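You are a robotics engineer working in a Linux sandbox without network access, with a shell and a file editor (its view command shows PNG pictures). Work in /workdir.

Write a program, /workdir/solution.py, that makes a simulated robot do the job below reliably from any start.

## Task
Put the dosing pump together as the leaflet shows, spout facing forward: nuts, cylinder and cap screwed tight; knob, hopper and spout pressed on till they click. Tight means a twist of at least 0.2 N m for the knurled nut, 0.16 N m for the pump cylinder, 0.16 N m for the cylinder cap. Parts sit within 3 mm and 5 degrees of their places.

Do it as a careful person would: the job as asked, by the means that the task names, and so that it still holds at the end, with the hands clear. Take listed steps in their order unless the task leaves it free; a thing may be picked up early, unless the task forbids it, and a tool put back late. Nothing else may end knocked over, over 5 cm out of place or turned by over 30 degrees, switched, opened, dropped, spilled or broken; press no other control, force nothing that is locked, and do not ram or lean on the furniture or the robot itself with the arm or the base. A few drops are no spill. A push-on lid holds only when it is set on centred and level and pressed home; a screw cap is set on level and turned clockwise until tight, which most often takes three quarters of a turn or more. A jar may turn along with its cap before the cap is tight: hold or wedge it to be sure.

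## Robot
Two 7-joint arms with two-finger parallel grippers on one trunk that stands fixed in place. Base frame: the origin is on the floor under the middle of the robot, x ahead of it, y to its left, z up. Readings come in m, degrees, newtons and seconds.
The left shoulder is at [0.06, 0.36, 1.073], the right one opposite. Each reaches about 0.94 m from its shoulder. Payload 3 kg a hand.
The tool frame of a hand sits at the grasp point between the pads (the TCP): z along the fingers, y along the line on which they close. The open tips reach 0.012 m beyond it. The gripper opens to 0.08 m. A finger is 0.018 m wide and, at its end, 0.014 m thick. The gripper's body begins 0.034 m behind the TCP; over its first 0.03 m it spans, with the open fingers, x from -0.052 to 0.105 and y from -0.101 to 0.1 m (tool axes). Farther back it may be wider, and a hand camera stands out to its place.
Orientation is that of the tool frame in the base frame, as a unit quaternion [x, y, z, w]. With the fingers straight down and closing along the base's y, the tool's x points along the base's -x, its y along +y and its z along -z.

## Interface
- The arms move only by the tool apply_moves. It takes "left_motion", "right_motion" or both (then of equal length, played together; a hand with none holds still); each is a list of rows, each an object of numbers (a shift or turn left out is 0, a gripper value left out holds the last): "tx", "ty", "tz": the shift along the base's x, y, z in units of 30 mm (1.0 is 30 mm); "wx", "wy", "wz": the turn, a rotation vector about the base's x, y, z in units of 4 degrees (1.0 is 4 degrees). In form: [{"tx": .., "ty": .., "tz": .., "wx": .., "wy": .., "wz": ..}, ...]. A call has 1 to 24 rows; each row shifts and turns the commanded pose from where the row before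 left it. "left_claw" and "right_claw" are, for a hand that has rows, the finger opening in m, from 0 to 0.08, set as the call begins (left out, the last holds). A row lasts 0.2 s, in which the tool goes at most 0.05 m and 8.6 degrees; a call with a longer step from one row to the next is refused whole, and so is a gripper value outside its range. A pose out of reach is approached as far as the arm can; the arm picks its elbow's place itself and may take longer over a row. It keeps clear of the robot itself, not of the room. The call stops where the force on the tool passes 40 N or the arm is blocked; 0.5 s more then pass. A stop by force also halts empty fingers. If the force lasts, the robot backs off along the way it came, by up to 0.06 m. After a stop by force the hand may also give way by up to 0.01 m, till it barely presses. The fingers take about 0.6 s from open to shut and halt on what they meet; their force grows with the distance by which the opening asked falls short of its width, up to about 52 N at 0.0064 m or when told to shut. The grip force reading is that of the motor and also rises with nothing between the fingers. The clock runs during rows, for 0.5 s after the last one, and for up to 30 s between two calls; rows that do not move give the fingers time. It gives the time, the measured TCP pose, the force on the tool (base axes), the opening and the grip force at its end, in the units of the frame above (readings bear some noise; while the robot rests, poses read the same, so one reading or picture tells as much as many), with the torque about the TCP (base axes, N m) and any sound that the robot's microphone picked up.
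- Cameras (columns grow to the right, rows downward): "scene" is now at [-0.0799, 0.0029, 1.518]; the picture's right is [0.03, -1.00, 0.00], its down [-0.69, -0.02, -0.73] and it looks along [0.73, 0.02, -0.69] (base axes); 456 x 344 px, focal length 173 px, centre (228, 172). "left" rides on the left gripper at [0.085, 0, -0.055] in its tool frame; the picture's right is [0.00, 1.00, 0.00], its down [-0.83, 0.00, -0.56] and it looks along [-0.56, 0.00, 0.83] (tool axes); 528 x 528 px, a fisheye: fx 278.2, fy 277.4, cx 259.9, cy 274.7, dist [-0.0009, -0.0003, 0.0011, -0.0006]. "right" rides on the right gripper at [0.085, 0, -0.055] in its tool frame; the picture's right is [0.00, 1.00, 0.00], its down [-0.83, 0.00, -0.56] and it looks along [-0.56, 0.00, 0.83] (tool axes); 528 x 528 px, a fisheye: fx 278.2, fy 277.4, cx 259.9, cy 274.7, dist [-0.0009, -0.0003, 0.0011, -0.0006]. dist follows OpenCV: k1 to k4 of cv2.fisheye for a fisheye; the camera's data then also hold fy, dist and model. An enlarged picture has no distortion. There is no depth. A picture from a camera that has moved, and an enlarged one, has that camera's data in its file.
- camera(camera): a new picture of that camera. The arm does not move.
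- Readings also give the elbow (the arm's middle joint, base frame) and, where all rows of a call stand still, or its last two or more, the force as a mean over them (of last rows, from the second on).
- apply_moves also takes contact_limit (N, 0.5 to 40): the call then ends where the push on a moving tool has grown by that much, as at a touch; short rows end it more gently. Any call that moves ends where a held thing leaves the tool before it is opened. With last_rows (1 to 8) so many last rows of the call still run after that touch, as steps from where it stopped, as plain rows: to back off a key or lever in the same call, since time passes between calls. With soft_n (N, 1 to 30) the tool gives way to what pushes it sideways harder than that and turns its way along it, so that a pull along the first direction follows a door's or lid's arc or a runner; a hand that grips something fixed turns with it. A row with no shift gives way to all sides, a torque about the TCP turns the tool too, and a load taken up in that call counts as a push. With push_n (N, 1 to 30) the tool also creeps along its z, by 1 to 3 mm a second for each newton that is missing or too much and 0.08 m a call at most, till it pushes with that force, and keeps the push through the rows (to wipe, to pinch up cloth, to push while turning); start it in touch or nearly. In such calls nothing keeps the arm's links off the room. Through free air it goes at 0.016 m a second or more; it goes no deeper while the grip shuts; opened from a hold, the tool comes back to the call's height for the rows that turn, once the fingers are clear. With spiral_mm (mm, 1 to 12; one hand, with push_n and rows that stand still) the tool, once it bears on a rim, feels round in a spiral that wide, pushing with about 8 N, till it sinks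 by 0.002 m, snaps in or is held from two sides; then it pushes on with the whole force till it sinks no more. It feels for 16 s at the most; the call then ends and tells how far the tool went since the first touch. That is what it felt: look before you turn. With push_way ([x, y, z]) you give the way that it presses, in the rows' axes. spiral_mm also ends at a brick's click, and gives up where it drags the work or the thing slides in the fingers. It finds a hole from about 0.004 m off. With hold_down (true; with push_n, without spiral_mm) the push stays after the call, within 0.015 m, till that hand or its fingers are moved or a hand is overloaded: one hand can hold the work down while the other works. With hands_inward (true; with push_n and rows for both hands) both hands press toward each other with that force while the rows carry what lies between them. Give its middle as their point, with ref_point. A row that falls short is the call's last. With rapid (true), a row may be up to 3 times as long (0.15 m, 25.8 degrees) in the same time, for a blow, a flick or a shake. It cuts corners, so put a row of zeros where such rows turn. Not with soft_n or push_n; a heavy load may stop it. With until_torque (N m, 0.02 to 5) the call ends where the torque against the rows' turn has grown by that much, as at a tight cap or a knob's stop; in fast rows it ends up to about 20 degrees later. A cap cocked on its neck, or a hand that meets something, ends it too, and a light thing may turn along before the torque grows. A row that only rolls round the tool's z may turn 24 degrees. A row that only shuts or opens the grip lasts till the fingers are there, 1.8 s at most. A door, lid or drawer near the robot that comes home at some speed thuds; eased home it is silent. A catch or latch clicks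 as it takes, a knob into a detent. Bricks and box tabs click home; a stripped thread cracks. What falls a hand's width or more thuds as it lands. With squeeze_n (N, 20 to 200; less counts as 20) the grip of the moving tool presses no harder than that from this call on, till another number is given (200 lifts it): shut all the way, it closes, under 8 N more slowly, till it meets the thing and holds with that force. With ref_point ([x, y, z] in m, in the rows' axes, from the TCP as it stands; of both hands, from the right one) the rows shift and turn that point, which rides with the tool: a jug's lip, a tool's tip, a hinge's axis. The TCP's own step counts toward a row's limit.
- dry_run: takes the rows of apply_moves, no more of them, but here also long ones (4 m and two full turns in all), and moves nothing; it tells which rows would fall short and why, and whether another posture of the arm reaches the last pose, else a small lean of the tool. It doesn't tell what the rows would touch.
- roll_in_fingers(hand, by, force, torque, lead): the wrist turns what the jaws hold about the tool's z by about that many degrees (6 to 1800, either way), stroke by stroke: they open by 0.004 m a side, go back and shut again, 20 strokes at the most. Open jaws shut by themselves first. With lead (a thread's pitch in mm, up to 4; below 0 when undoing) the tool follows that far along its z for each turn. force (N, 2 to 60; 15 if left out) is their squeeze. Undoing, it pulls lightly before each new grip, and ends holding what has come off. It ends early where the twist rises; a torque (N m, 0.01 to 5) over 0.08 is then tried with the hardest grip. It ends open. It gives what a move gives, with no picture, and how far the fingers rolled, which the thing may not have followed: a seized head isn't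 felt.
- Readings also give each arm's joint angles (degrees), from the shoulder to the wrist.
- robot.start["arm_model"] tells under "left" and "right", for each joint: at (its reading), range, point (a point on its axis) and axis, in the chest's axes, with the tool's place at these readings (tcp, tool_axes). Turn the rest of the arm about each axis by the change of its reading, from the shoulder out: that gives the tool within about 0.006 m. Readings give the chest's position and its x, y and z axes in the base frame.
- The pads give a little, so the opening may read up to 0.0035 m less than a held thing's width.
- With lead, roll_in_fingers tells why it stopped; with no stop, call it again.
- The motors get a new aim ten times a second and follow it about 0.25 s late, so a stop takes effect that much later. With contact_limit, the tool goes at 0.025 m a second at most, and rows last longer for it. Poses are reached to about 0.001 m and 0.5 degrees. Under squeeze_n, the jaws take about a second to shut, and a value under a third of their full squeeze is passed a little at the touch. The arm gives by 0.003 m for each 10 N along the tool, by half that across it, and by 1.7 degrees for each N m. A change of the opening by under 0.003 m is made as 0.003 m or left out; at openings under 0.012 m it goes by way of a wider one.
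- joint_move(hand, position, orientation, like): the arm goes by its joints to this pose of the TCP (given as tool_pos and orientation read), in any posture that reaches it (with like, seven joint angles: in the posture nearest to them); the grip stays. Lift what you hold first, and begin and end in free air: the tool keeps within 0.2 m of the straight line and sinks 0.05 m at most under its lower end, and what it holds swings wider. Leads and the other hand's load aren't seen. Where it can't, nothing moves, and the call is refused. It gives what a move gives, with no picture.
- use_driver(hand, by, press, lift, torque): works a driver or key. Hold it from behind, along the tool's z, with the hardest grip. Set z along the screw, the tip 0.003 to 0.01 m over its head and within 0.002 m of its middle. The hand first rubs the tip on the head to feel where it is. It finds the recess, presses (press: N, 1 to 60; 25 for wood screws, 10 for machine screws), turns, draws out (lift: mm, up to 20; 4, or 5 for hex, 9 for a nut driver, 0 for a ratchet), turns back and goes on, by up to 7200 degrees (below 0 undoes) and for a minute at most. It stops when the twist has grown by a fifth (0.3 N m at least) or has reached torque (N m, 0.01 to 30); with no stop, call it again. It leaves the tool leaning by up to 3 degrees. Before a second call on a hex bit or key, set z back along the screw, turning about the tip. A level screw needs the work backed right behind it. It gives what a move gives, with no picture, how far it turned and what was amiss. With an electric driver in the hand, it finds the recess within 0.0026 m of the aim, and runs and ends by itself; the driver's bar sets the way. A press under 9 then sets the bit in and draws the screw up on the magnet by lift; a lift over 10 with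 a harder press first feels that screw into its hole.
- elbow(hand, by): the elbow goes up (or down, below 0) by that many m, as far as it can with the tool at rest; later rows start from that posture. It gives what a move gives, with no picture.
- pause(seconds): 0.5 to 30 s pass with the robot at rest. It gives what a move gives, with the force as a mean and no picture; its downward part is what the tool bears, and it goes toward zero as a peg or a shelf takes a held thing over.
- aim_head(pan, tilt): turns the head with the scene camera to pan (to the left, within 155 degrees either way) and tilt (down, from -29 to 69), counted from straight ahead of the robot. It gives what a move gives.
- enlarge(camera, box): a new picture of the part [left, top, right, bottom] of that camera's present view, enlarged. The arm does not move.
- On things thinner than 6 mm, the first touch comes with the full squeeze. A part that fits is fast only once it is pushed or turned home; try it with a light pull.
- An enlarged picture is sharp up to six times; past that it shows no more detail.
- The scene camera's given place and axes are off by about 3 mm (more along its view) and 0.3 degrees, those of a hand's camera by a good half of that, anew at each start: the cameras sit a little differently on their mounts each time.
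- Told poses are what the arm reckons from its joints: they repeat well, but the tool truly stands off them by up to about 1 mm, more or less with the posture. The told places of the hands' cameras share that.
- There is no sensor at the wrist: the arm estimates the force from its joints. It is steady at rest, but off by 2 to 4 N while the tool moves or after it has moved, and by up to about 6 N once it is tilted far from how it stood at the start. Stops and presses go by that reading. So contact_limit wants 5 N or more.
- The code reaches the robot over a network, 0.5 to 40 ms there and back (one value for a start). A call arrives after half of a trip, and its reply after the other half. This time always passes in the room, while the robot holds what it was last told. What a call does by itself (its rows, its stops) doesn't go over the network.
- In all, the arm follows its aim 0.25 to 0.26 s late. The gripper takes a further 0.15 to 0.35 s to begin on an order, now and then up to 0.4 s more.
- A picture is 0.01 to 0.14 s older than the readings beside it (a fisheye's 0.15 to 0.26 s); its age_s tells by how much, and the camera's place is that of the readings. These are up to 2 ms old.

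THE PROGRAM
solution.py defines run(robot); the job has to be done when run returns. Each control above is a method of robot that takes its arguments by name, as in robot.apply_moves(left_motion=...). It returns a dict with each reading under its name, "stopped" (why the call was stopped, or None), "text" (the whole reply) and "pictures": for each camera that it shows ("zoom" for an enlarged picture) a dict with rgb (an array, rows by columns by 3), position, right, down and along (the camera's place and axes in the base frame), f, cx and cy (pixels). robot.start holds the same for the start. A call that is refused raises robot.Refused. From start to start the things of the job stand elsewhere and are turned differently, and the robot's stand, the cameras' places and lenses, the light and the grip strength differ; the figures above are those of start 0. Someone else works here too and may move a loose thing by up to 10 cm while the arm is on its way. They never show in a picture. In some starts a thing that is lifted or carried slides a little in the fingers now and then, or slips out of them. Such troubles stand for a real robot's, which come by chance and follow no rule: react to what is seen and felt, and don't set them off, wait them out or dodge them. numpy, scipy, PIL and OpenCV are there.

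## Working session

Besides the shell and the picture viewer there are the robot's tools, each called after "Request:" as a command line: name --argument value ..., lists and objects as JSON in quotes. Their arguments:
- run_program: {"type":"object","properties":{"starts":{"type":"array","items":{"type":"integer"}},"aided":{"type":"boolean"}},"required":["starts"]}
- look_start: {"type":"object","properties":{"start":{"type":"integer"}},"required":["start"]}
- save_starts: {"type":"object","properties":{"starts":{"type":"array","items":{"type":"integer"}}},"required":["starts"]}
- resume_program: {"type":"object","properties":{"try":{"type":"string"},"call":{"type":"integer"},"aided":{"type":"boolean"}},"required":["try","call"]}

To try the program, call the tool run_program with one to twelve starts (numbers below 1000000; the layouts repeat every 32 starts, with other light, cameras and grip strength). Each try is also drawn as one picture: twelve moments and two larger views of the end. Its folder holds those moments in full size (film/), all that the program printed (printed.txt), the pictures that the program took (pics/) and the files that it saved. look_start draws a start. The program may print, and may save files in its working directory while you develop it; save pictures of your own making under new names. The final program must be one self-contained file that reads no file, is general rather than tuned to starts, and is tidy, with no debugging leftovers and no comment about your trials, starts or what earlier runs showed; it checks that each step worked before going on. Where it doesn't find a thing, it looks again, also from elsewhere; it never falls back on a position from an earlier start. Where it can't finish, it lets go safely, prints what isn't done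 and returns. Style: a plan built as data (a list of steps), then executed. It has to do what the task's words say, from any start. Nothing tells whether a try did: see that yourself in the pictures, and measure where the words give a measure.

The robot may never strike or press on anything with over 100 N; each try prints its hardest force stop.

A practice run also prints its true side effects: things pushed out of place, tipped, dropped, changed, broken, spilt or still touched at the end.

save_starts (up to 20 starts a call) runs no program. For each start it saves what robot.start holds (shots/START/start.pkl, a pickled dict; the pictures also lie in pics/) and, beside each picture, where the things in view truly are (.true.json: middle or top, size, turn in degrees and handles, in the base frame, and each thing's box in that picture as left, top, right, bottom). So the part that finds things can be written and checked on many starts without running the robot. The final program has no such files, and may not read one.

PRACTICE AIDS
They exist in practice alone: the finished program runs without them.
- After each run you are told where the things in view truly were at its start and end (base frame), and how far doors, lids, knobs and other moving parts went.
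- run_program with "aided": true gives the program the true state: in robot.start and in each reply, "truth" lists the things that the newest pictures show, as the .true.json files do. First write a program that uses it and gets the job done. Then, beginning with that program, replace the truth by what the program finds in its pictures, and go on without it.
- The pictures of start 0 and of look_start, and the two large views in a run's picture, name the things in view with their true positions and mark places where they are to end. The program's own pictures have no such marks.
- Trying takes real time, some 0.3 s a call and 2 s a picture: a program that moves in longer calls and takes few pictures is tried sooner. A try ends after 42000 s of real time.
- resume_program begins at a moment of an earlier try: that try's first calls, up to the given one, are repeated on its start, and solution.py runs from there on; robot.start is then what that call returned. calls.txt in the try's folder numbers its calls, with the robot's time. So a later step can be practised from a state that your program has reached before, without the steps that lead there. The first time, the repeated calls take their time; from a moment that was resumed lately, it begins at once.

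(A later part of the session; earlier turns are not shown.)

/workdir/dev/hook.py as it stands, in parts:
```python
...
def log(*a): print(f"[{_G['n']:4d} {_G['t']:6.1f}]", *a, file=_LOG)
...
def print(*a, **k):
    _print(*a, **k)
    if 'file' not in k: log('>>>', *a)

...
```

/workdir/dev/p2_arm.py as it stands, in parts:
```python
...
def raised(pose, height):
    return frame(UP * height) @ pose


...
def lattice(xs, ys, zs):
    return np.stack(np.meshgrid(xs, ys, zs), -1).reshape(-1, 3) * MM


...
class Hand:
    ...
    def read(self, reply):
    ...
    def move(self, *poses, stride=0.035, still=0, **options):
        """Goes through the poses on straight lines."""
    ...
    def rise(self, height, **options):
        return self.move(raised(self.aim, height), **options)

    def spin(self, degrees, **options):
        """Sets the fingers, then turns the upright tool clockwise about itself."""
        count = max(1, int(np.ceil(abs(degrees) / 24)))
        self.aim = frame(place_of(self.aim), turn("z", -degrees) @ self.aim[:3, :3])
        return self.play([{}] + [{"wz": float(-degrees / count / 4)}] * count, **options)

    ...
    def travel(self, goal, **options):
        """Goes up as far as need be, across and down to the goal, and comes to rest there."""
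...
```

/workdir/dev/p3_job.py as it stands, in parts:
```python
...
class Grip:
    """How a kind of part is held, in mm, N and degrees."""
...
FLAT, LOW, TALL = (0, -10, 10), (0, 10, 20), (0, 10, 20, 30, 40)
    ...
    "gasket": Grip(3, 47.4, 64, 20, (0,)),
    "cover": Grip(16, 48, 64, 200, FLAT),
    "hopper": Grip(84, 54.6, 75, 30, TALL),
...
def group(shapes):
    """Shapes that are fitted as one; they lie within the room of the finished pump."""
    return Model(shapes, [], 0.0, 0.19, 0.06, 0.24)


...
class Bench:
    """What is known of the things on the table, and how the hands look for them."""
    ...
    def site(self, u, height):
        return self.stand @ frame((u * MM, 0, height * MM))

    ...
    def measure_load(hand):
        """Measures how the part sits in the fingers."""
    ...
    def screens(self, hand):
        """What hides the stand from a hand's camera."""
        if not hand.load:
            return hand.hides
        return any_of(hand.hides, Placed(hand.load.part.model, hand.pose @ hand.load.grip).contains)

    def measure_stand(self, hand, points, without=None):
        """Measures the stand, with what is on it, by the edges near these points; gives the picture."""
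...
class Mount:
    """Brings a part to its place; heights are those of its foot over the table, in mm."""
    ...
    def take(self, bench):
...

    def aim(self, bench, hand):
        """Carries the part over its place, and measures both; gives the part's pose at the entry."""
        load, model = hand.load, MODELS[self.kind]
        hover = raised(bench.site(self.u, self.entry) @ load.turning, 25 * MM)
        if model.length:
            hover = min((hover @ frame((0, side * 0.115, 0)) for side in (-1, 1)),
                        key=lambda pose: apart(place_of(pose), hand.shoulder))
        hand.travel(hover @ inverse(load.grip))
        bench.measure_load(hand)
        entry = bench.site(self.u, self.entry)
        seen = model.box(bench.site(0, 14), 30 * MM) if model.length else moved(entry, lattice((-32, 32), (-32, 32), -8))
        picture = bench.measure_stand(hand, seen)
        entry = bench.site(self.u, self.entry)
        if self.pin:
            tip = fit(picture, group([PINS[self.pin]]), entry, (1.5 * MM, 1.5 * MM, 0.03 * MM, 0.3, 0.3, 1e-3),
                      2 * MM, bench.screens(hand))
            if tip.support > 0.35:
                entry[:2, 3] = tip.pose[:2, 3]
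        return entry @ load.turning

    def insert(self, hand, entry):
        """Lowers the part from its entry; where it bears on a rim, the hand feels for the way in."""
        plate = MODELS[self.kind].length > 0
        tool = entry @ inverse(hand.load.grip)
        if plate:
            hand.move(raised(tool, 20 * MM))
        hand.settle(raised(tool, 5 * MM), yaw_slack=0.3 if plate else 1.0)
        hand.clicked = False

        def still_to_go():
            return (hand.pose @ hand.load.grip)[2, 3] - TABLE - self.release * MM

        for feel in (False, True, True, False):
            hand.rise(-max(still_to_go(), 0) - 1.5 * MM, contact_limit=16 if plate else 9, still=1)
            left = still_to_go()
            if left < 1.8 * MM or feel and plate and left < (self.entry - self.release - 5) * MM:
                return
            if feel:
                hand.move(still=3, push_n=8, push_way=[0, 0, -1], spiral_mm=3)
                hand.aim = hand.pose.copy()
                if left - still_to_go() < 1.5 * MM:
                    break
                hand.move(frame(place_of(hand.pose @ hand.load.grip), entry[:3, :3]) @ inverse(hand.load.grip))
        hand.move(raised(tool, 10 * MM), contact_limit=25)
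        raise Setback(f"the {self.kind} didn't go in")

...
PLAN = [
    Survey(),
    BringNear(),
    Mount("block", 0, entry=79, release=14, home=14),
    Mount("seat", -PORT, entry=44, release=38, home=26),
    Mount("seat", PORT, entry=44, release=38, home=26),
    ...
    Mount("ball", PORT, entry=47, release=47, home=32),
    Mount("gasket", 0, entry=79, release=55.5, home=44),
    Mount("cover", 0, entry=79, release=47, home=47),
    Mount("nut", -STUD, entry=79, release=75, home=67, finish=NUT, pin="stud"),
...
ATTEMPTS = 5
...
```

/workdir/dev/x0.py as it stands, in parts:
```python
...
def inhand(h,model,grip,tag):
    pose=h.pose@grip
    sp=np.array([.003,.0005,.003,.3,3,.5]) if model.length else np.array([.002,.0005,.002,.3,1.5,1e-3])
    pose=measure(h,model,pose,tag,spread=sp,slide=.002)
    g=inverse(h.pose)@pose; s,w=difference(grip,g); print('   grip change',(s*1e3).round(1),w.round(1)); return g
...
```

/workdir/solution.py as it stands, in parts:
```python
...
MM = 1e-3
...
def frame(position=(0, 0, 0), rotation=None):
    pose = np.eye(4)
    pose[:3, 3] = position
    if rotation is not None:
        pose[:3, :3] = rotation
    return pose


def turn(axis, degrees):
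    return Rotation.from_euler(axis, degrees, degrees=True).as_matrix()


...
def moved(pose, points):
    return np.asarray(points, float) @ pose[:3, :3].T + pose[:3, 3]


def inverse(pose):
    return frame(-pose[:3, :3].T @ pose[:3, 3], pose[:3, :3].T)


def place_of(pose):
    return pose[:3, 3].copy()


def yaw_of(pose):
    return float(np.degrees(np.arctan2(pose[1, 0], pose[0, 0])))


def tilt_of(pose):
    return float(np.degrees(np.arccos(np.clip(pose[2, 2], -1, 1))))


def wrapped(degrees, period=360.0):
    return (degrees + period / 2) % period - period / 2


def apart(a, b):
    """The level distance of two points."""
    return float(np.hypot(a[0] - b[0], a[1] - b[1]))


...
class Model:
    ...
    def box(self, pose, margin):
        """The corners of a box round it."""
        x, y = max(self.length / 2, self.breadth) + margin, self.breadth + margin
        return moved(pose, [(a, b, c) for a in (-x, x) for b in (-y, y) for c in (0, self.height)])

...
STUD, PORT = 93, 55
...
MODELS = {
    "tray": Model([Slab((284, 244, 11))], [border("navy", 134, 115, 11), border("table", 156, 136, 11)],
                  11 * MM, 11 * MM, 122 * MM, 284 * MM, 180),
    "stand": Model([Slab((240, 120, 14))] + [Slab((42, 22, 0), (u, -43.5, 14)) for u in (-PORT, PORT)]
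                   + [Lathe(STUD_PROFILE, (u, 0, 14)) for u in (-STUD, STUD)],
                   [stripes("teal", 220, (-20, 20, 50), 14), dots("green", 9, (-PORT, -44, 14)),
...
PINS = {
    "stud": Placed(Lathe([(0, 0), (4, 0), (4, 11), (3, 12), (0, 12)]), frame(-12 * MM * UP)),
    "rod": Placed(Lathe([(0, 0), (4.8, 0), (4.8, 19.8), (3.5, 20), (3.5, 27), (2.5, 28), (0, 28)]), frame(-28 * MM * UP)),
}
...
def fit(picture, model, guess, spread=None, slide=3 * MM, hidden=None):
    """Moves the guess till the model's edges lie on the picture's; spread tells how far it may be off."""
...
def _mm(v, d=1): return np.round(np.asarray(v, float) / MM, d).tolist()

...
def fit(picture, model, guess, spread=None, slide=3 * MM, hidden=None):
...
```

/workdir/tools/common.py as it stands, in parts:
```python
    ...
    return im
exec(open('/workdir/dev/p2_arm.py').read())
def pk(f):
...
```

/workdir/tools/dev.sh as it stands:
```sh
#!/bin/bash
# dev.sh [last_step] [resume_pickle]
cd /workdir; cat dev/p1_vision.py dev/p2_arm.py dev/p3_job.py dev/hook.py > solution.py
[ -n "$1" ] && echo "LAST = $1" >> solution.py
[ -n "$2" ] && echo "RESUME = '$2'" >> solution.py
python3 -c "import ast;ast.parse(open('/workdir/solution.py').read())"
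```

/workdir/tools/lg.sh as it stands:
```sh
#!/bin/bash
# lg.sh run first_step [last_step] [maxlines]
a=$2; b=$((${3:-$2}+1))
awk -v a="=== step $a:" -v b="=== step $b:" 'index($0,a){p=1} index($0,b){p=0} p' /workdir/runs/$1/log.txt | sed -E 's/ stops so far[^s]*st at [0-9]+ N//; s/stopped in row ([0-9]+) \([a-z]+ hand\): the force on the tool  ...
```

View /tmp/a.png

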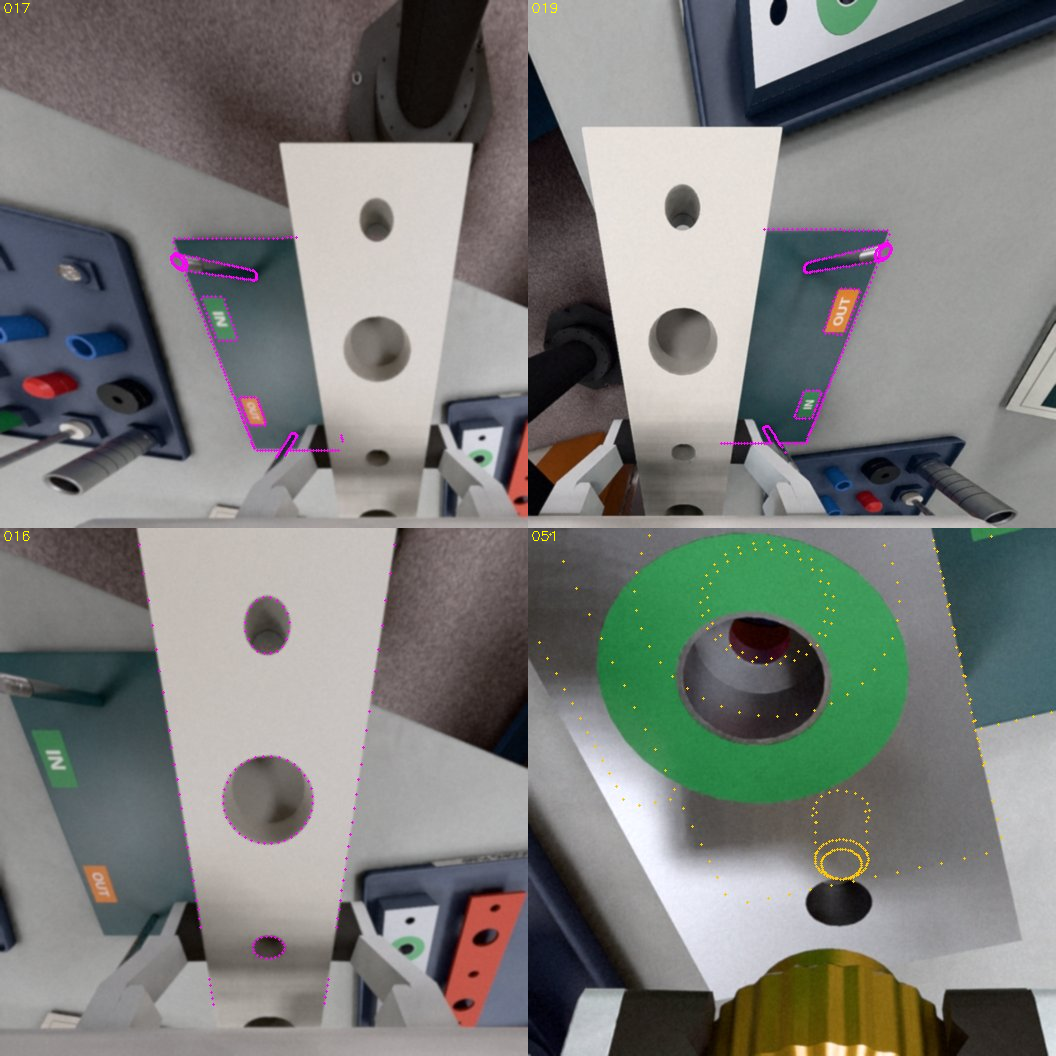

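```bash
cd /workdir && W=170 tools/lg.sh 029_start4 8 8 60 | grep -v "sup 0.[012]" | tail -32; echo; grep -h "left the tool" runs/028*/log.txt | cut -c1-330 | head; grep -l "left the tool" runs/028*/log.txt
```

```text
141 L r18 dt6.2 claw: 0.064 [742.5,358.1,870.7] y1 l-0 q7 -2 F [-2.2,3.1,-0.4] w63.7
p43 142 fit cover sup 0.90 col 0.91 at [743.0,358.3,744.1] yaw 0.9 tilt 0.0 shift [0.2,-0.3,-0.6] | err [0.0,-1.7] z -0.9 yaw -0.1
143 L r3 dt1.2  [742.8,357.2,795.4] y1 l-0 q7 -2 F [-2.7,2.6,-0.7] w63.7
144 L r2 dt2.3 cl: 8 [742.3,357.1,763.4] y1 l-0 q7 -3 F [-0.5,2.0,2.4] w63.7 STOP-contact r2
144 >>> Setback in setting the cover in: the fingers met something on the way to the cover
145 L r1 dt1.1 claw: 0.0757 [743.3,357.2,763.5] y1 l-0 q7 -3 F [-1.3,0.7,2.8] w75.6
146 L r3 dt2.1 cl: 20 [743.6,357.5,793.0] y1 l-0 q7 -2 F [-0.4,1.7,-2.0] w75.6
147 L r21 dt4.8 claw: 0.08 [616.3,6.1,1009.7] y0 l0 q7 34 F [0.8,2.8,1.6] w79.4
p44 148 fit stand sup 0.65 at [655.6,5.2,739.2] yaw -178.9 tilt 0.0 shift [2.2,0.1,-0.8] | err [-1.4,-1.8] z -0.8 yaw 0.1
148 fit stand sup 0.32 at [675.6,5.4,739.7] yaw -179.1 tilt 0.0 shift [-2.8,-2.2,-0.3] | err [18.6,-1.6] z -0.3 yaw -0.1
148 fit stand sup 0.33 at [633.9,4.7,739.9] yaw -178.9 tilt 0.0 shift [5.6,2.1,-0.1] | err [-23.1,-2.3] z -0.1 yaw 0.1
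148 fit stand sup 0.66 at [655.6,5.2,739.2] yaw -178.9 tilt 0.0 shift [-0.3,0.1,-0.8] | err [-1.4,-1.8] z -0.8 yaw 0.1
149 L r18 dt6.2 claw: 0.064 [743.9,358.8,870.4] y1 l0 q7 -2 F [-2.3,1.6,0.6] w64.0
p45 150 fit cover sup 0.89 col 0.92 at [742.9,358.7,744.0] yaw 0.9 tilt 0.0 shift [-0.2,0.4,-0.7] | err [-0.1,-1.3] z -1.0 yaw -0.1
151 L r3 dt1.3  [743.3,359.6,795.6] y1 l0 q7 -2 F [-1.8,3.1,1.5] w64.0
152 L r2 dt1.9 cl: 8 [743.5,359.4,763.1] y1 l-0 q7 -3 F [-4.8,2.3,7.3] w64.0
153 L r2 dt2.1 sq: 200,claw: 0.0 [744.0,357.6,763.5] y1 l0 q7 -2 F [-4.4,0.9,7.6] w47.9
154 L r3 dt1.1  [743.6,359.4,780.2] y1 l-0 q7 -2 F [-0.2,0.5,-6.2] w47.9
155 L r24 dt5.3  [663.6,151.2,862.6] y-156 l0 q7 -124 F [0.2,1.9,-5.2] w47.9
156 L r5 dt1.6  [652.4,121.6,862.3] y-179 l0 q7 -142 F [-0.7,2.4,-3.7] w47.9
p46 157 fit cover sup 0.82 col 0.89 at [653.3,121.3,842.6] yaw -179.1 tilt 0.7 shift [-0.2,-0.0,-0.9] | err [-0.6,-0.6] z -0.4 yaw -0.1 tilt 1
p47 158 fit stand sup 0.62 at [654.1,6.5,740.0] yaw -179.3 tilt 0.0 shift [-1.5,1.2,-0.0] | err [-2.9,-0.5] z -0.0 yaw -0.3
159 L r4 dt1.6  [653.4,8.0,858.9] y-179 l0 q7 -134 F [-0.1,1.4,-6.7] w47.9
160 L r3 dt1.1  [653.1,8.1,843.0] y-179 l0 q7 -133 F [-2.9,0.4,-2.0] w47.9
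161 L r2 dt0.9  [653.3,6.0,844.1] y-180 l0 q7 -134 F [-0.9,3.0,-5.8] w47.9
162 L r2 dt0.9  [653.4,7.4,844.3] y-179 l0 q7 -133 F [-0.3,1.6,-4.6] w47.9
163 L r3 dt1.9 cl: 16 [653.8,7.1,826.2] y-179 l0 q7 -133 F [-1.8,2.7,-2.6] w47.9 STOP-contact r2
164 L r2 dt1.1 cl: 16 [653.8,7.1,826.1] y-179 l0 q7 -133 F [-0.5,2.5,-0.7] w47.9 STOP-contact r1
165 L r1 dt0.9 claw: 0.0579 [652.9,6.8,826.3] y-179 l0 q7 -133 F [-1.4,3.4,0.1] w57.7
166 L r6 dt1.7  [652.5,6.8,936.0] y-179 l0 q7 -135 F [-1.5,-0.4,-1.9] w57.7
p48 167 fit stand sup 0.34 at [653.8,6.1,740.0] yaw -179.2 tilt 0.0 shift [-0.3,-0.4,0.0] | err [-3.2,-0.9] z 0.0 yaw -0.2
167 >>> Done: setting the cover in

[ 132  202.8]   L apply r4 dt2.0  [641.2, -0.3, 846.9] y-123 l-0 q7 -89 ez1.26 F [0.8, -0.7, -0.7] w36.2 stopped in row 4 (left hand): the held thing left the tool; the commanded pose is now the measured one
[ 132  202.8] >>> Setback in setting the gasket in: stopped in row 4 (left hand): the held thing left the tool; the commanded pose is now the measured one
[ 146  248.2]   L apply r1 dt2.1 {'contact_limit': 25} [662.5, -49.6, 856.7] y-3 l0 q7 29 ez1.23 F [2.1, -0.8, -0.1] w31.9 stopped in row 1 (left hand): the held thing left the tool; the commanded pose is now the measured one
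[ 146  248.2] >>> Setback in setting the cover in: stopped in row 1 (left hand): the held thing left the tool; the commanded pose is now the measured one
[ 105  165.8]   R apply r13 dt2.0  [685.8, -48.1, 831.0] y-0 l-0 q7 29 ez1.25 F [1.0, -0.1, 0.9] w6.5 stopped in row 9 (right hand): the held thing left the tool; the commanded pose is now the measured one
[ 105  165.8] >>> Setback in setting the ball in on the OUT side: stopped in row 9 (right hand): the held thing left the tool; the commanded pose is now the measured one
runs/028_start0/log.txt
runs/028_start1/log.txt
runs/028_start3/log.txt
```

```bash
cd /workdir && for s in 6 11; do W=170 tools/lg.sh 029_start$s 7 7 60 | grep -v "sup 0.[01]" | sed -n 8,24p; echo; done
```

```text
129 L r3 dt1.1  [711.4,395.7,779.4] y-4 l-0 q7 -10 F [0.5,1.0,-2.7] w47.5
130 L r13 dt3.6  [686.9,141.9,846.2] y-15 l-1 q7 5 F [0.4,0.8,-0.1] w47.0
p40 131 fit gasket sup 0.80 col 0.99 at [686.0,142.2,839.3] yaw 165.5 tilt 0.6 shift [-0.2,0.1,-4.4] | err [-0.0,0.2] z 0.3 yaw 0.5 tilt 1
p41 132 fit stand sup 0.45 at [656.7,31.5,740.0] yaw 164.2 tilt 0.0 shift [0.5,-0.4,-0.0] | err [0.7,1.5] z -0.0 yaw 0.2
133 L r4 dt1.6  [658.7,30.7,845.5] y-16 l-0 q7 14 F [0.0,1.8,0.3] w47.0
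134 L r3 dt1.1  [658.4,30.5,830.2] y-16 l-0 q7 14 F [-1.1,1.3,1.4] w47.0
135 L r2 dt0.9  [657.5,30.2,831.1] y-16 l-0 q7 14 F [0.8,4.4,0.3] w47.0
136 L r2 dt0.9  [657.3,31.0,831.1] y-16 l-0 q7 14 F [-0.2,3.5,0.5] w47.0
137 L r2 dt1.6 cl: 16 [658.3,30.8,818.5] y-16 l-0 q7 14 F [-0.8,0.6,-0.3] w47.0 STOP-contact r1
138 L r2 dt1.2 cl: 16 [658.1,31.2,816.9] y-16 l-0 q7 14 F [-0.1,2.5,0.2] w47.0 STOP-contact r1
139 L r1 dt1.1 claw: 0.057 [657.9,31.7,817.0] y-16 l-0 q7 14 F [-2.4,1.8,-1.0] w57.0
140 L r6 dt1.7  [657.9,31.1,927.0] y-16 l-0 q7 14 F [-1.9,2.6,-2.2] w57.0
p42 141 fit stand sup 0.32 at [656.8,29.5,740.0] yaw 163.9 tilt 0.0 shift [0.0,-2.0,-0.0] | err [0.8,-0.5] z -0.0 yaw -0.1
141 fit gasket sup 0.41 col 0.98 at [656.5,27.4,784.7] yaw 163.1 tilt 0.3 shift [-0.3,-2.1,0.7] | err [1.5,-2.6] z 0.7 yaw -1.9 tilt 10
141 >>> Done: setting the gasket in

116 L r3 dt1.1  [752.8,411.9,779.7] y3 l-0 q7 -3 F [-0.9,-0.1,-1.3] w47.3
117 L r19 dt4.3  [582.3,0.5,847.1] y-45 l0 q7 -4 F [2.0,1.0,0.7] w47.3
p36 118 fit gasket sup 0.75 col 1.00 at [582.6,0.2,843.5] yaw -44.4 tilt 0.3 shift [0.1,-0.0,-0.7] | err [0.6,0.2] z -0.5 yaw -0.4
p37 119 fit stand sup 0.58 at [661.7,82.0,740.0] yaw -43.5 tilt 0.0 shift [-0.9,-1.5,-0.0] | err [0.7,0.0] z -0.0 yaw 0.5
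120 L r4 dt1.5  [660.9,81.0,842.6] y-44 l-0 q7 -13 F [1.6,-1.0,-0.2] w47.3
121 L r3 dt1.1  [661.2,81.7,828.0] y-44 l0 q7 -13 F [1.2,-0.2,0.3] w47.3
122 L r2 dt0.9  [661.9,81.8,827.6] y-44 l0 q7 -13 F [1.3,-0.1,-0.1] w47.3
123 L r2 dt0.9  [660.9,83.1,827.8] y-44 l-0 q7 -14 F [2.2,0.8,-0.2] w47.3
124 L r2 dt2.0 cl: 16 [661.2,82.7,797.5] y-44 l-0 q7 -13 F [0.4,0.0,2.2] w47.3
125 L r1 dt1.1 claw: 0.0573 [661.2,82.7,797.5] y-44 l-0 q7 -13 F [0.6,1.0,1.6] w57.1
126 L r6 dt1.7  [661.0,82.9,906.9] y-44 l-0 q7 -15 F [1.2,0.1,-0.9] w57.1
p38 127 fit stand sup 0.49 at [662.0,82.2,740.0] yaw -43.4 tilt 0.0 shift [0.4,0.2,-0.0] | err [1.0,0.2] z -0.0 yaw 0.6
127 fit gasket sup 0.71 col 1.00 at [662.3,81.7,786.0] yaw -43.7 tilt 1.2 shift [0.2,-0.5,2.0] | err [1.2,-0.3] z 2.0 yaw 0.3 tilt 9
127 >>> Done: setting the gasket in
```

```bash
cd /workdir && for r in runs/028_start* runs/029_start*; do grep -B2 -A2 "spiral_mm" $r/log.txt | sed -E "s/ stops so far.*//; s/[{}'\"]//g; s/ apply//; s/ ez[0-9.]+//; s/stopped in row ([0-9]+) \([a-z]+ hand\): the force on the tool changed.*/STOP r\1/; s/, /,/g" | cut -c1-420 | sed "s|^|${r#runs/} |" ; done | head -50
```

```text
028_start1 [  51   94.8]   L r2 dt0.9  [665.8,-52.6,860.5] y-2 l-10 q7 28 F [0.6,0.0,-4.3] w47.9
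028_start1 [  52   97.0]   L r4 dt2.2 contact_limit: 16 [666.9,-53.5,834.1] y-2 l-10 q7 28 F [1.1,0.1,-0.5] w47.9 STOP r2
028_start1 [  53  110.9]   L r3 dt13.9 push_n: 8,push_way: [0,0,-1],spiral_mm: 3 [664.4,-51.7,787.4] y-3 l-18 q7 27 F [1.0,2.1,6.9] w47.9 the left tool went since the first touch: [-0.0023,0.0019,-0.0466]
028_start1 [  54  111.8]   L r2 dt0.9 contact_limit: 16 [664.4,-51.8,787.4] y-3 l-18 q7 27 F [-0.4,3.5,8.1] w47.9
028_start1 [  55  113.8]   L r1 dt2.0 claw: 0.0579 [664.4,-51.8,787.6] y-3 l-18 q7 27 F [1.1,0.3,1.6] w57.8
028_start1 --
028_start1 [ 124  208.2]   L r2 dt0.9  [662.1,-49.2,833.4] y-3 l0 q7 29 F [2.2,-1.1,-0.3] w47.4
028_start1 [ 125  209.7]   L r3 dt1.5 contact_limit: 16 [663.0,-49.9,819.9] y-3 l0 q7 29 F [1.1,-0.3,2.0] w47.4 STOP r2
028_start1 [ 126  215.5]   L r3 dt5.8 push_n: 8,push_way: [0,0,-1],spiral_mm: 3 [663.5,-51.5,794.8] y-2 l1 q7 30 F [0.5,0.9,1.7] w47.4 the left tool went since the first touch: [0.0004,-0.0016,-0.025] stopped in row 3 (left hand): it sank and bears again,or is held from two sides; the commanded pose is now the measured one
028_start1 [ 127  216.4]   L r2 dt0.9 contact_limit: 16 [663.5,-51.5,794.8] y-2 l1 q7 30 F [0.5,0.9,3.4] w47.4
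028_start1 [ 128  217.5]   L r1 dt1.1 claw: 0.0574 [663.4,-51.5,792.4] y-2 l1 q7 30 F [0.7,-0.8,1.0] w57.4
028_start1 --
028_start1 [ 141  234.8]   L r3 dt1.1  [661.7,-50.1,849.8] y-3 l0 q7 29 F [1.1,-0.8,-3.5] w47.9
028_start1 [ 142  236.5]   L r3 dt1.7 contact_limit: 16 [662.5,-50.3,836.2] y-3 l0 q7 29 F [4.0,-1.0,-6.6] w47.9 STOP r2
028_start1 [ 143  240.4]   L r3 dt3.9 push_n: 8,push_way: [0,0,-1],spiral_mm: 3 [664.1,-50.7,822.9] y-3 l-2 q7 28 F [2.4,0.3,0.1] w47.9 the left tool went since the first touch: [0.0024,-0.0004,-0.0083] stopped in row 3 (left hand): it sank and bears again,or is held from two sides; the commanded pose is now the measured one
028_start1 [ 144  241.6]   L r2 dt1.2 contact_limit: 16 [664.1,-50.7,822.9] y-3 l-2 q7 28 F [2.5,0.5,0.0] w47.9 STOP r2
028_start1 [ 145  246.1]   L r3 dt4.5 push_n: 8,push_way: [0,0,-1],spiral_mm: 3 [663.7,-51.2,821.5] y-2 l-2 q7 29 F [0.4,1.1,-3.8] w47.9 the left tool went since the first touch: [-0.0003,-0.0005,-0.0014] stopped in row 3 (left hand): it sank and bears again,or is held from two sides; the commanded pose is now the measured one
028_start1 [ 146  248.2]   L r1 dt2.1 contact_limit: 25 [662.5,-49.6,856.7] y-3 l0 q7 29 F [2.1,-0.8,-0.1] w31.9 stopped in row 1 (left hand): the held thing left the tool; the commanded pose is now the measured one
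028_start1 [ 146  248.2] >>> Setback in setting the cover in: stopped in row 1 (left hand): the held thing left the tool; the commanded pose is now the measured one
028_start2 [  53   87.2]   R r2 dt0.9  [701.8,10.4,818.1] y20 l-0 q7 14 F [-2.4,-0.2,-1.1] w23.2
028_start2 [  54   88.7]   R r2 dt1.5 contact_limit: 9 [703.0,11.1,808.1] y20 l-0 q7 14 F [-2.2,-0.6,-0.3] w23.2 STOP r2
028_start2 [  55  101.2]   R r3 dt12.5 push_n: 8,push_way: [0,0,-1],spiral_mm: 3 [705.1,12.5,802.3] y24 l-1 q7 11 F [-1.8,-0.7,1.1] w23.4 the right tool went since the first touch: [0.0017,0.0009,-0.0055] stopped in row 3 (right hand): it sank and bears again,or is held from two sides; the commanded pose is now the measured one
028_start2 [  56  102.2]   R r2 dt1.0 contact_limit: 9 [705.2,12.7,802.1] y24 l-1 q7 11 F [-1.4,-0.2,2.2] w23.4
028_start2 [  57  103.1]   R r1 dt0.9 claw: 0.0334 [705.3,12.6,800.8] y24 l-1 q7 11 F [-1.9,-0.2,0.2] w33.3
028_start3 [  65  111.5]   R r2 dt0.9  [617.1,99.2,813.8] y22 l-0 q7 23 F [0.0,1.0,2.1] w23.2
028_start3 [  66  112.8]   R r2 dt1.3 contact_limit: 9 [617.6,99.3,807.5] y22 l-0 q7 23 F [-0.4,0.4,1.1] w23.2 STOP r2
028_start3 [  67  115.0]   R r3 dt2.2 push_n: 8,push_way: [0,0,-1],spiral_mm: 3 [617.7,98.7,795.9] y22 l0 q7 23 F [0.5,0.1,1.2] w23.2 the right tool went since the first touch: [0.0,-0.0004,0.0] stopped in row 3 (right hand): the force on the tool passed its limit at 40 N (the readings are from after the stop); the commanded pose is now the measured one
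028_start3 [  68  116.0]   R r2 dt1.0 contact_limit: 9 [617.8,98.7,795.8] y22 l0 q7 23 F [0.2,-0.3,3.5] w23.2
028_start3 [  69  117.1]   R r1 dt1.1 claw: 0.0332 [617.8,98.7,795.8] y22 l0 q7 23 F [0.1,-0.1,3.9] w33.1
029_start11 [  54   89.8]   R r2 dt1.2 contact_limit: 9 [623.1,121.4,804.6] y17 l0 q7 28 F [-2.4,-1.4,-0.4] w22.4 STOP r2
029_start11 [  55   90.8]   R r2 dt1.0 contact_limit: 9 [623.0,121.4,804.5] y17 l0 q7 28 F [-2.2,-0.3,-1.0] w22.4 STOP r2
029_start11 [  56   93.5]   R r3 dt2.7 push_n: 8,push_way: [0,0,-1],spiral_mm: 3 [622.1,120.6,796.2] y17 l0 q7 28 F [-2.1,-0.2,-1.0] w22.4 the right tool went since the first touch: [-0.0009,-0.0011,-0.0083] stopped in row 3 (right hand): it sank and bears again,or is held from two sides; the commanded pose is now the measured one
029_start11 [  57   94.2]   R r1 dt0.7  [622.1,120.7,796.3] y17 l0 q7 28 F [-2.4,-0.2,-1.3] w22.4
029_start11 [  58   95.1]   R r2 dt0.9 contact_limit: 9 [622.1,120.7,796.2] y17 l0 q7 28 F [-3.4,-1.4,2.7] w22.4
029_start4 [  79  131.9]   R r2 dt1.2 contact_limit: 9 [601.0,6.8,804.2] y18 l1 q7 22 F [1.0,-0.1,-0.5] w23.4 STOP r2
029_start4 [  80  132.9]   R r2 dt1.0 contact_limit: 9 [601.2,6.7,803.9] y18 l1 q7 22 F [-0.2,-0.3,-1.3] w23.4 STOP r2
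029_start4 [  81  144.2]   R r3 dt11.3 push_n: 8,push_way: [0,0,-1],spiral_mm: 3 [598.2,6.0,796.2] y18 l1 q7 22 F [-0.5,-1.5,-0.9] w23.4 the right tool went since the first touch: [-0.0029,-0.0006,0.0001]
029_start4 [  82  144.9]   R r1 dt0.7  [598.3,5.8,796.2] y18 l0 q7 22 F [-0.8,-1.2,-0.4] w23.4
029_start4 [  83  145.8]   R r2 dt0.9 contact_limit: 9 [598.3,5.9,796.1] y18 l0 q7 22 F [-0.3,-1.1,0.2] w23.4
029_start4 --
029_start4 [ 191  304.3]   R r2 dt1.1 contact_limit: 9 [563.9,6.7,840.1] y-14 l1 q7 52 F [0.2,-0.1,-2.9] w26.9
029_start4 [ 192  305.3]   R r2 dt1.0 contact_limit: 9 [563.9,6.7,840.1] y-14 l1 q7 52 F [-0.3,0.5,-2.6] w26.9
029_start4 [ 193  309.3]   R r3 dt4.0 push_n: 8,push_way: [0,0,-1],spiral_mm: 3 [563.0,5.4,827.0] y-14 l1 q7 51 F [-0.3,1.0,-0.7] w26.9 the right tool went since the first touch: [-0.001,-0.0012,-0.0127]
029_start4 [ 194  310.0]   R r1 dt0.7  [563.0,5.4,827.1] y-14 l1 q7 52 F [-2.3,-0.7,0.0] w26.9
029_start4 [ 195  310.9]   R r2 dt0.9 contact_limit: 9 [563.0,5.4,827.2] y-14 l1 q7 52 F [-0.3,1.6,-0.3] w26.9
029_start7 [ 334  634.9]   R r2 dt1.3 contact_limit: 9 [700.4,64.6,854.2] y87 l20 q7 -66 F [1.0,0.5,2.1] w18.5 STOP r2
029_start7 [ 335  635.9]   R r2 dt1.0 contact_limit: 9 [700.5,64.6,853.4] y87 l20 q7 -66 F [1.7,0.6,2.4] w18.5 STOP r2
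029_start7 [ 336  642.5]   R r3 dt6.6 push_n: 8,push_way: [0,0,-1],spiral_mm: 3 [700.6,65.0,844.6] y87 l20 q7 -66 F [-2.8,-3.3,-0.5] w18.5 the right tool went since the first touch: [-0.0002,0.0002,-0.0019] heard: snap stopped in row 3 (right hand): it sank and bears again,or is held from two sides; the commanded pose is now the measured one
029_start7 [ 337  643.2]   R r1 dt0.7  [700.5,65.0,844.6] y87 l20 q7 -66 F [-2.3,-2.9,-0.8] w18.5
029_start7 [ 338  644.1]   R r2 dt0.9 contact_limit: 9 [700.6,65.0,844.6] y87 l20 q7 -66 F [-3.6,-3.6,2.3] w18.5
```

```bash
cd /workdir && cat > tools/inhand.py <<'EOF'
import sys,re,glob
for run in sorted(glob.glob('/workdir/runs/'+sys.argv[1]+'_start*')):
    out=[]
    for l in open(run+'/log.txt'):
        m=re.search(r'fit (\w+) sup ([\d.]+) col ([\d.]+) at \[([^\]]*)\] yaw \S+ tilt (\S+) shift \[([^\]]*)\](.*)',l)
        if not m or m[1] in('stand','None','tray'): continue
        at=[float(x) for x in m[4].split(',')]; sh=[float(x) for x in m[6].split(',')]
        z=re.search(r' z (\S+) ',m[7]); z=float(z[1]) if z else 0
        if at[2]>806 and m[1] not in('piston','cap','knob') or at[2]>900 or m[1]=='piston' and at[2]>860:
            flag='*' if abs(sh[2])>2 or abs(z)>2 or float(m[2])<.5 else ''
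            out.append(f"{m[1][:4]}{flag}"+(f"(s{m[2]} dz{sh[2]} ez{z})" if flag else ''))
    print(run.split('/')[-1],' '.join(out))
EOF
python3 tools/inhand.py 028; python3 tools/inhand.py 029
```

```text
028_start0 bloc*(s0.29 dz-4.0 ez5.1) bloc*(s0.66 dz-8.2 ez0.9) seat seat ball ball gask
028_start1 bloc*(s0.88 dz-4.7 ez-1.2) seat seat ball ball gask cove*(s0.84 dz-4.8 ez-0.8)
028_start2 bloc seat*(s0.41 dz-0.0 ez0.3) seat*(s0.45 dz-0.0 ez-0.0) ball ball ball ball ball ball
028_start3 bloc seat seat ball
029_start10 bloc seat seat seat seat seat seat seat seat seat seat seat seat seat cove cove
029_start11 bloc seat seat ball ball gask
029_start12 bloc seat seat ball ball gask
029_start4 bloc seat seat ball ball gask cove nut nut nut nut nut cyli pist cap knob knob hopp spou
029_start5 bloc seat seat ball ball gask
029_start6 bloc seat seat ball ball gask*(s0.80 dz-4.4 ez0.3)
029_start7 bloc seat seat ball ball gask*(s0.75 dz-4.0 ez0.3) cove nut nut nut nut nut cyli pist cap hopp spou
029_start9 bloc seat*(s0.38 dz0.0 ez-2.0) seat*(s0.80 dz2.8 ez0.8) seat seat seat*(s0.43 dz0.0 ez2.7) seat*(s0.43 dz0.0 ez3.3) seat*(s0.42 dz0.0 ez2.9)
```

```bash
cd /workdir
python3 - <<'EOF'
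import re
p='/workdir/dev/p2_arm.py'; s=open(p).read()
s=s.replace('''    def spin(self, degrees, **options):''','''    def wiggle(self, depth, radius, **options):
        """Goes down by depth on a star-shaped path, so that what bears on a rim slips off it."""
        start, count = self.aim, 12
        corners = [frame(turn("z", 154 * k) @ (radius, 0, -depth * k / count)) @ start for k in range(1, count)]
        return self.move(*corners, raised(start, -depth), stride=1.1 * radius, **options)

    def spin(self, degrees, **options):''')
open(p,'w').write(s)
p='/workdir/dev/p3_job.py'; s=open(p).read()
s=s.replace('"cover": Grip(16, 48, 64, 200, FLAT)','"cover": Grip(20.5, 48, 64, 200, FLAT)')
old=s[s.index('    def aim(self, bench, hand):'):s.index('    def insert(self, hand, entry):')]
new='''    def aim(self, bench, hand):
        """Carries the part over its place, and measures both; gives the part's pose at the entry."""
        load, model = hand.load, MODELS[self.kind]
        hover = raised(bench.site(self.u, self.entry) @ load.turning, 25 * MM)
        if model.length:
            hover = min((hover @ frame((0, side * 65 * MM, -8 * MM)) for side in (-1, 1)),
                        key=lambda pose: apart(place_of(pose), hand.shoulder))
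        hand.travel(hover @ inverse(load.grip))
        bench.measure_load(hand)
        entry = bench.site(self.u, self.entry)
        seen = model.box(bench.site(0, 14), 30 * MM) if model.length else moved(entry, lattice((-32, 32), (-32, 32), -8))
        picture = bench.measure_stand(hand, seen)
        entry = bench.site(self.u, self.entry)
        if self.pin:
            pin = min((bench.site(u, self.entry) for u in ((-STUD, STUD) if model.length else [self.u])),
                      key=lambda pose: apart(place_of(pose), picture.eye))
            tip = fit(picture, group([PINS[self.pin]]), pin, (1.5 * MM, 1.5 * MM, 0.03 * MM, 0.3, 0.3, 1e-3),
                      2 * MM, bench.screens(hand))
            if tip.support > 0.35:
                entry[:2, 3] += tip.pose[:2, 3] - pin[:2, 3]
        return entry @ load.turning

'''
s=s.replace(old,new)
s=s.replace('Mount("block", 0, entry=79, release=14, home=14)','Mount("block", 0, entry=79, release=14, home=14, pin="stud")')
s=s.replace('release=55.5, home=44)','release=55.5, home=44, pin="stud")').replace('release=47, home=47)','release=47, home=47, pin="stud")')
open(p,'w').write(s)
EOF
cat > dev/x14.py <<'EOF'
class Trial:
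    def __str__(self): return "trial"
    def do(self, bench):
        m = _FULL0[2]
        hand = m.take(bench)
        entry = m.aim(bench, hand)
        ax = entry[:3, :3]
        def state(tag):
            part = hand.pose @ hand.load.grip
            log('#', tag, 'off', _mm(ax.T @ (place_of(part) - place_of(entry))), 'yaw', round(wrapped(yaw_of(part) - yaw_of(entry)), 2), 'tilt', round(tilt_of(part), 1), 'F', np.round(ax.T @ hand.force, 1).tolist())
        def at(x, y, z, yaw=0): return entry @ frame(np.array([x, y, z]) * MM, turn('z', yaw)) @ inverse(hand.load.grip)
        def thread(x, y, yaw, r):
            hand.move(at(x, y, 5, yaw), still=1); state(f'start {x} {y} {yaw} r{r}')
            hand.move(at(x, y, 1, yaw))
            s = hand.wiggle(6 * MM, r * MM, contact_limit=30)
            s = s or hand.rise(-6 * MM, contact_limit=30) or hand.wiggle(6 * MM, r * MM, contact_limit=30)
            s = s or hand.rise(-4 * MM, contact_limit=16)
            bench.measure_load(hand); state(f'  end stopped={s}')
        def probe(z):
            for d in ((2.5, 0), (-2.5, 0), (0, 2.5), (0, -2.5)):
                hand.move(at(*d, z), still=2); state(f'probe {d}')
            hand.move(at(0, 0, z))
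        hand.move(at(0, 0, 20))
        thread(0, 0, 0, 2.2)
        probe(-21); hand.move(at(0, 0, -7)); probe(-7)
        for x, y, yaw, r in ((1.5, 0, 0, 2.2), (0, -1.5, 0, 2.2), (0, 0, 0.6, 2.2), (-1.5, 1.5, 0, 2.2), (-1, -1, -0.3, 1.5), (0, 2.5, 0, 2.2)):
            hand.move(raised(frame(place_of(hand.pose), hand.aim[:3, :3]), 35 * MM), contact_limit=30)
            thread(x, y, yaw, r)
        hand.move(raised(frame(place_of(hand.pose), hand.aim[:3, :3]), 35 * MM), contact_limit=30)
        bench.measure_stand(hand, MODELS['block'].box(bench.site(0, 14), 30 * MM)) if False else None
_FULL0 = list(PLAN)
PLAN[2:] = [Trial()]
_FULL = list(PLAN); ATTEMPTS = 1
Bench.clear_hands = lambda self: None
EOF
tools/dev.sh && cat dev/x14.py >> solution.py
```

```text
(no output)
```

Request:
run_program --starts '[9,10,4,6]' --aided true

```text
start 9: the program ran to its end; ended at 34 s after 22 calls; force stops 0; side effects: none; picture: runs/030_start9/film.png
truly, at the start (base frame, m): pump stand middle [0.768, 0.025, 0.78], turned -6.0 degrees; valve block middle [0.684, 0.417, 0.76], turned 26.0 degrees; pump gasket middle [0.72, 0.345, 0.758], turned 26.0 degrees; valve cover middle [0.756, 0.272, 0.755], turned 26.0 degrees; valve seat middle [0.698, -0.208, 0.757], turned -84.0 degrees; valve ball middle [0.633, -0.215, 0.753], turned -84.0 degrees; valve seat middle [0.707, -0.284, 0.757], turned -84.0 degrees; valve ball middle [0.641, -0.291, 0.753], turned -84.0 degrees; pump piston middle [0.838, -0.269, 0.795], turned -84.0 degrees; knurled nut middle [0.65, -0.367, 0.754], turned -84.0 degrees; knurled nut middle [0.715, -0.359, 0.754], turned -84.0 degrees; pump cylinder middle [0.83, -0.194, 0.783], turned -84.0 degrees; cylinder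 cap middle [0.764, -0.201, 0.753], turned -84.0 degrees; piston knob middle [0.772, -0.276, 0.756], turned -84.0 degrees; pump hopper middle [0.846, -0.345, 0.791], turned -84.0 degrees; pump spout middle [0.778, -0.367, 0.767], turned 6.0 degrees
truly, at the end (base frame, m): pump stand middle [0.768, 0.025, 0.78], turned -6.0 degrees; valve block middle [0.684, 0.417, 0.76], turned 26.0 degrees; pump gasket middle [0.72, 0.345, 0.758], turned 26.0 degrees; valve cover middle [0.756, 0.272, 0.755], turned 26.0 degrees; valve seat middle [0.698, -0.208, 0.757], turned -84.0 degrees; valve ball middle [0.633, -0.215, 0.753], turned -84.0 degrees; valve seat middle [0.707, -0.284, 0.757], turned -84.0 degrees; valve ball middle [0.641, -0.291, 0.753], turned -84.0 degrees; pump piston middle [0.838, -0.269, 0.795], turned -84.0 degrees; knurled nut middle [0.65, -0.367, 0.754], turned -84.0 degrees; knurled nut middle [0.715, -0.359, 0.754], turned -84.0 degrees; pump cylinder middle [0.83, -0.194, 0.783], turned -84.0 degrees; cylinder cap middle [0.764, -0.201, 0.753], turned -84.0 degrees; piston knob middle [0.772, -0.276, 0.756], turned -84.0 degrees; pump hopper middle [0.846, -0.345, 0.791], turned -84.0 degrees; pump spout middle [0.778, -0.367, 0.767], turned 6.0 degrees
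Done: finding the parts
Setback in bringing the stand within reach: the stand is not where it was
Not done: bringing the stand within reach
Not done: trial

start 10: the program ran to its end; ended at 212 s after 115 calls; force stops 0; side effects: pump block is still touched; picture: runs/030_start10/film.png
truly, at the start (base frame, m): pump stand middle [0.801, 0.004, 0.78], turned 78.0 degrees; valve block middle [0.768, 0.39, 0.76], turned -2.0 degrees; pump gasket middle [0.765, 0.309, 0.758], turned -2.0 degrees; valve cover middle [0.761, 0.228, 0.755], turned -2.0 degrees; valve seat middle [0.721, -0.212, 0.757], turned -98.0 degrees; valve ball middle [0.656, -0.203, 0.753], turned -98.0 degrees; valve seat middle [0.711, -0.287, 0.757], turned -98.0 degrees; valve ball middle [0.646, -0.279, 0.753], turned -98.0 degrees; pump piston middle [0.842, -0.305, 0.795], turned -98.0 degrees; knurled nut middle [0.636, -0.354, 0.754], turned -98.0 degrees; knurled nut middle [0.701, -0.363, 0.754], turned -98.0 degrees; pump cylinder middle [0.852, -0.229, 0.783], turned -98.0 degrees; cylinder cap middle [0.787, -0.221, 0.753], turned -98.0 degrees; piston knob middle [0.777, -0.296, 0.756], turned -98.0 degrees; pump hopper middle [0.832, -0.38, 0.791], turned -98.0 degrees; pump spout middle [0.76, -0.385, 0.767], turned -8.0 degrees
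truly, at the end (base frame, m): pump stand middle [0.657, -0.028, 0.78], turned 39.0 degrees; valve block middle [0.666, -0.026, 0.869], turned 39.0 degrees; pump gasket middle [0.765, 0.309, 0.758], turned -2.0 degrees; valve cover middle [0.761, 0.228, 0.755], turned -2.0 degrees; valve seat middle [0.721, -0.212, 0.757], turned -98.0 degrees; valve ball middle [0.656, -0.203, 0.753], turned -98.0 degrees; valve seat middle [0.711, -0.287, 0.757], turned -98.0 degrees; valve ball middle [0.646, -0.279, 0.753], turned -98.0 degrees; pump piston middle [0.842, -0.305, 0.795], turned -98.0 degrees; knurled nut middle [0.636, -0.354, 0.754], turned -98.0 degrees; knurled nut middle [0.701, -0.363, 0.754], turned -98.0 degrees; pump cylinder middle [0.852, -0.229, 0.783], turned -98.0 degrees; cylinder cap middle [0.787, -0.221, 0.753], turned -98.0 degrees; piston knob middle [0.777, -0.296, 0.756], turned -98.0 degrees; pump hopper middle [0.832, -0.38, 0.791], turned -98.0 degrees; pump spout middle [0.76, -0.385, 0.767], turned -8.0 degrees
Done: finding the parts
Done: bringing the stand within reach
Done: trial

start 4: the program ran to its end; ended at 206 s after 113 calls; force stops 0; side effects: pump block is still touched; picture: runs/030_start4/film.png
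truly, at the start (base frame, m): pump stand middle [0.819, 0.115, 0.78], turned 100.0 degrees; valve block middle [0.74, 0.522, 0.76], turned 1.0 degrees; pump gasket middle [0.741, 0.441, 0.758], turned 1.0 degrees; valve cover middle [0.743, 0.36, 0.755], turned 1.0 degrees; valve seat middle [0.728, -0.127, 0.757], turned -90.0 degrees; valve ball middle [0.662, -0.127, 0.753], turned -90.0 degrees; valve seat middle [0.729, -0.203, 0.757], turned -90.0 degrees; valve ball middle [0.663, -0.203, 0.753], turned -90.0 degrees; pump piston middle [0.861, -0.202, 0.795], turned -90.0 degrees; knurled nut middle [0.663, -0.279, 0.754], turned -90.0 degrees; knurled nut middle [0.729, -0.279, 0.754], turned -90.0 degrees; pump cylinder middle [0.86, -0.126, 0.783], turned -90.0 degrees; cylinder cap middle [0.794, -0.126, 0.753], turned -90.0 degrees; piston knob middle [0.795, -0.202, 0.756], turned -90.0 degrees; pump hopper middle [0.861, -0.278, 0.791], turned -90.0 degrees; pump spout middle [0.791, -0.293, 0.767], turned 0.0 degrees
truly, at the end (base frame, m): pump stand middle [0.656, 0.007, 0.78], turned -178.0 degrees; valve block middle [0.662, 0.013, 0.87], turned 2.0 degrees; pump gasket middle [0.741, 0.441, 0.758], turned 1.0 degrees; valve cover middle [0.743, 0.36, 0.755], turned 1.0 degrees; valve seat middle [0.728, -0.127, 0.757], turned -90.0 degrees; valve ball middle [0.662, -0.127, 0.753], turned -90.0 degrees; valve seat middle [0.729, -0.203, 0.757], turned -90.0 degrees; valve ball middle [0.663, -0.203, 0.753], turned -90.0 degrees; pump piston middle [0.861, -0.202, 0.795], turned -90.0 degrees; knurled nut middle [0.663, -0.279, 0.754], turned -90.0 degrees; knurled nut middle [0.729, -0.279, 0.754], turned -90.0 degrees; pump cylinder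 middle [0.86, -0.126, 0.783], turned -90.0 degrees; cylinder cap middle [0.794, -0.126, 0.753], turned -90.0 degrees; piston knob middle [0.795, -0.202, 0.756], turned -90.0 degrees; pump hopper middle [0.861, -0.278, 0.791], turned -90.0 degrees; pump spout middle [0.791, -0.293, 0.767], turned 0.0 degrees
Done: finding the parts
Done: bringing the stand within reach
Done: trial

start 6: the program ran to its end; ended at 102 s after 56 calls; force stops 0; side effects: pump block is still touched; picture: runs/030_start6/film.png
truly, at the start (base frame, m): pump stand middle [0.781, 0.16, 0.78], turned 173.0 degrees; valve block middle [0.716, 0.477, 0.76], turned -4.0 degrees; pump gasket middle [0.71, 0.396, 0.758], turned -4.0 degrees; valve cover middle [0.704, 0.316, 0.755], turned -4.0 degrees; valve seat middle [0.676, -0.122, 0.757], turned -88.0 degrees; valve ball middle [0.61, -0.124, 0.753], turned -88.0 degrees; valve seat middle [0.679, -0.198, 0.757], turned -88.0 degrees; valve ball middle [0.613, -0.2, 0.753], turned -88.0 degrees; pump piston middle [0.811, -0.194, 0.795], turned -88.0 degrees; knurled nut middle [0.615, -0.276, 0.754], turned -88.0 degrees; knurled nut middle [0.681, -0.274, 0.754], turned -88.0 degrees; pump cylinder middle [0.808, -0.118, 0.783], turned -88.0 degrees; cylinder cap middle [0.742, -0.12, 0.753], turned -88.0 degrees; piston knob middle [0.745, -0.196, 0.756], turned -88.0 degrees; pump hopper middle [0.813, -0.27, 0.791], turned -88.0 degrees; pump spout middle [0.742, -0.287, 0.767], turned 2.0 degrees
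truly, at the end (base frame, m): pump stand middle [0.649, 0.015, 0.78], turned 174.0 degrees; valve block middle [0.653, 0.078, 0.881], turned -4.0 degrees; pump gasket middle [0.71, 0.396, 0.758], turned -4.0 degrees; valve cover middle [0.704, 0.316, 0.755], turned -4.0 degrees; valve seat middle [0.676, -0.122, 0.757], turned -88.0 degrees; valve ball middle [0.61, -0.124, 0.753], turned -88.0 degrees; valve seat middle [0.679, -0.198, 0.757], turned -88.0 degrees; valve ball middle [0.613, -0.2, 0.753], turned -88.0 degrees; pump piston middle [0.811, -0.194, 0.795], turned -88.0 degrees; knurled nut middle [0.615, -0.276, 0.754], turned -88.0 degrees; knurled nut middle [0.681, -0.274, 0.754], turned -88.0 degrees; pump cylinder middle [0.808, -0.118, 0.783], turned -88.0 degrees; cylinder cap middle [0.742, -0.12, 0.753], turned -88.0 degrees; piston knob middle [0.745, -0.196, 0.756], turned -88.0 degrees; pump hopper middle [0.813, -0.27, 0.791], turned -88.0 degrees; pump spout middle [0.742, -0.287, 0.767], turned 2.0 degrees
Done: finding the parts
Done: bringing the stand within reach
Setback in trial: the stand is not where it was
Not done: trial
```

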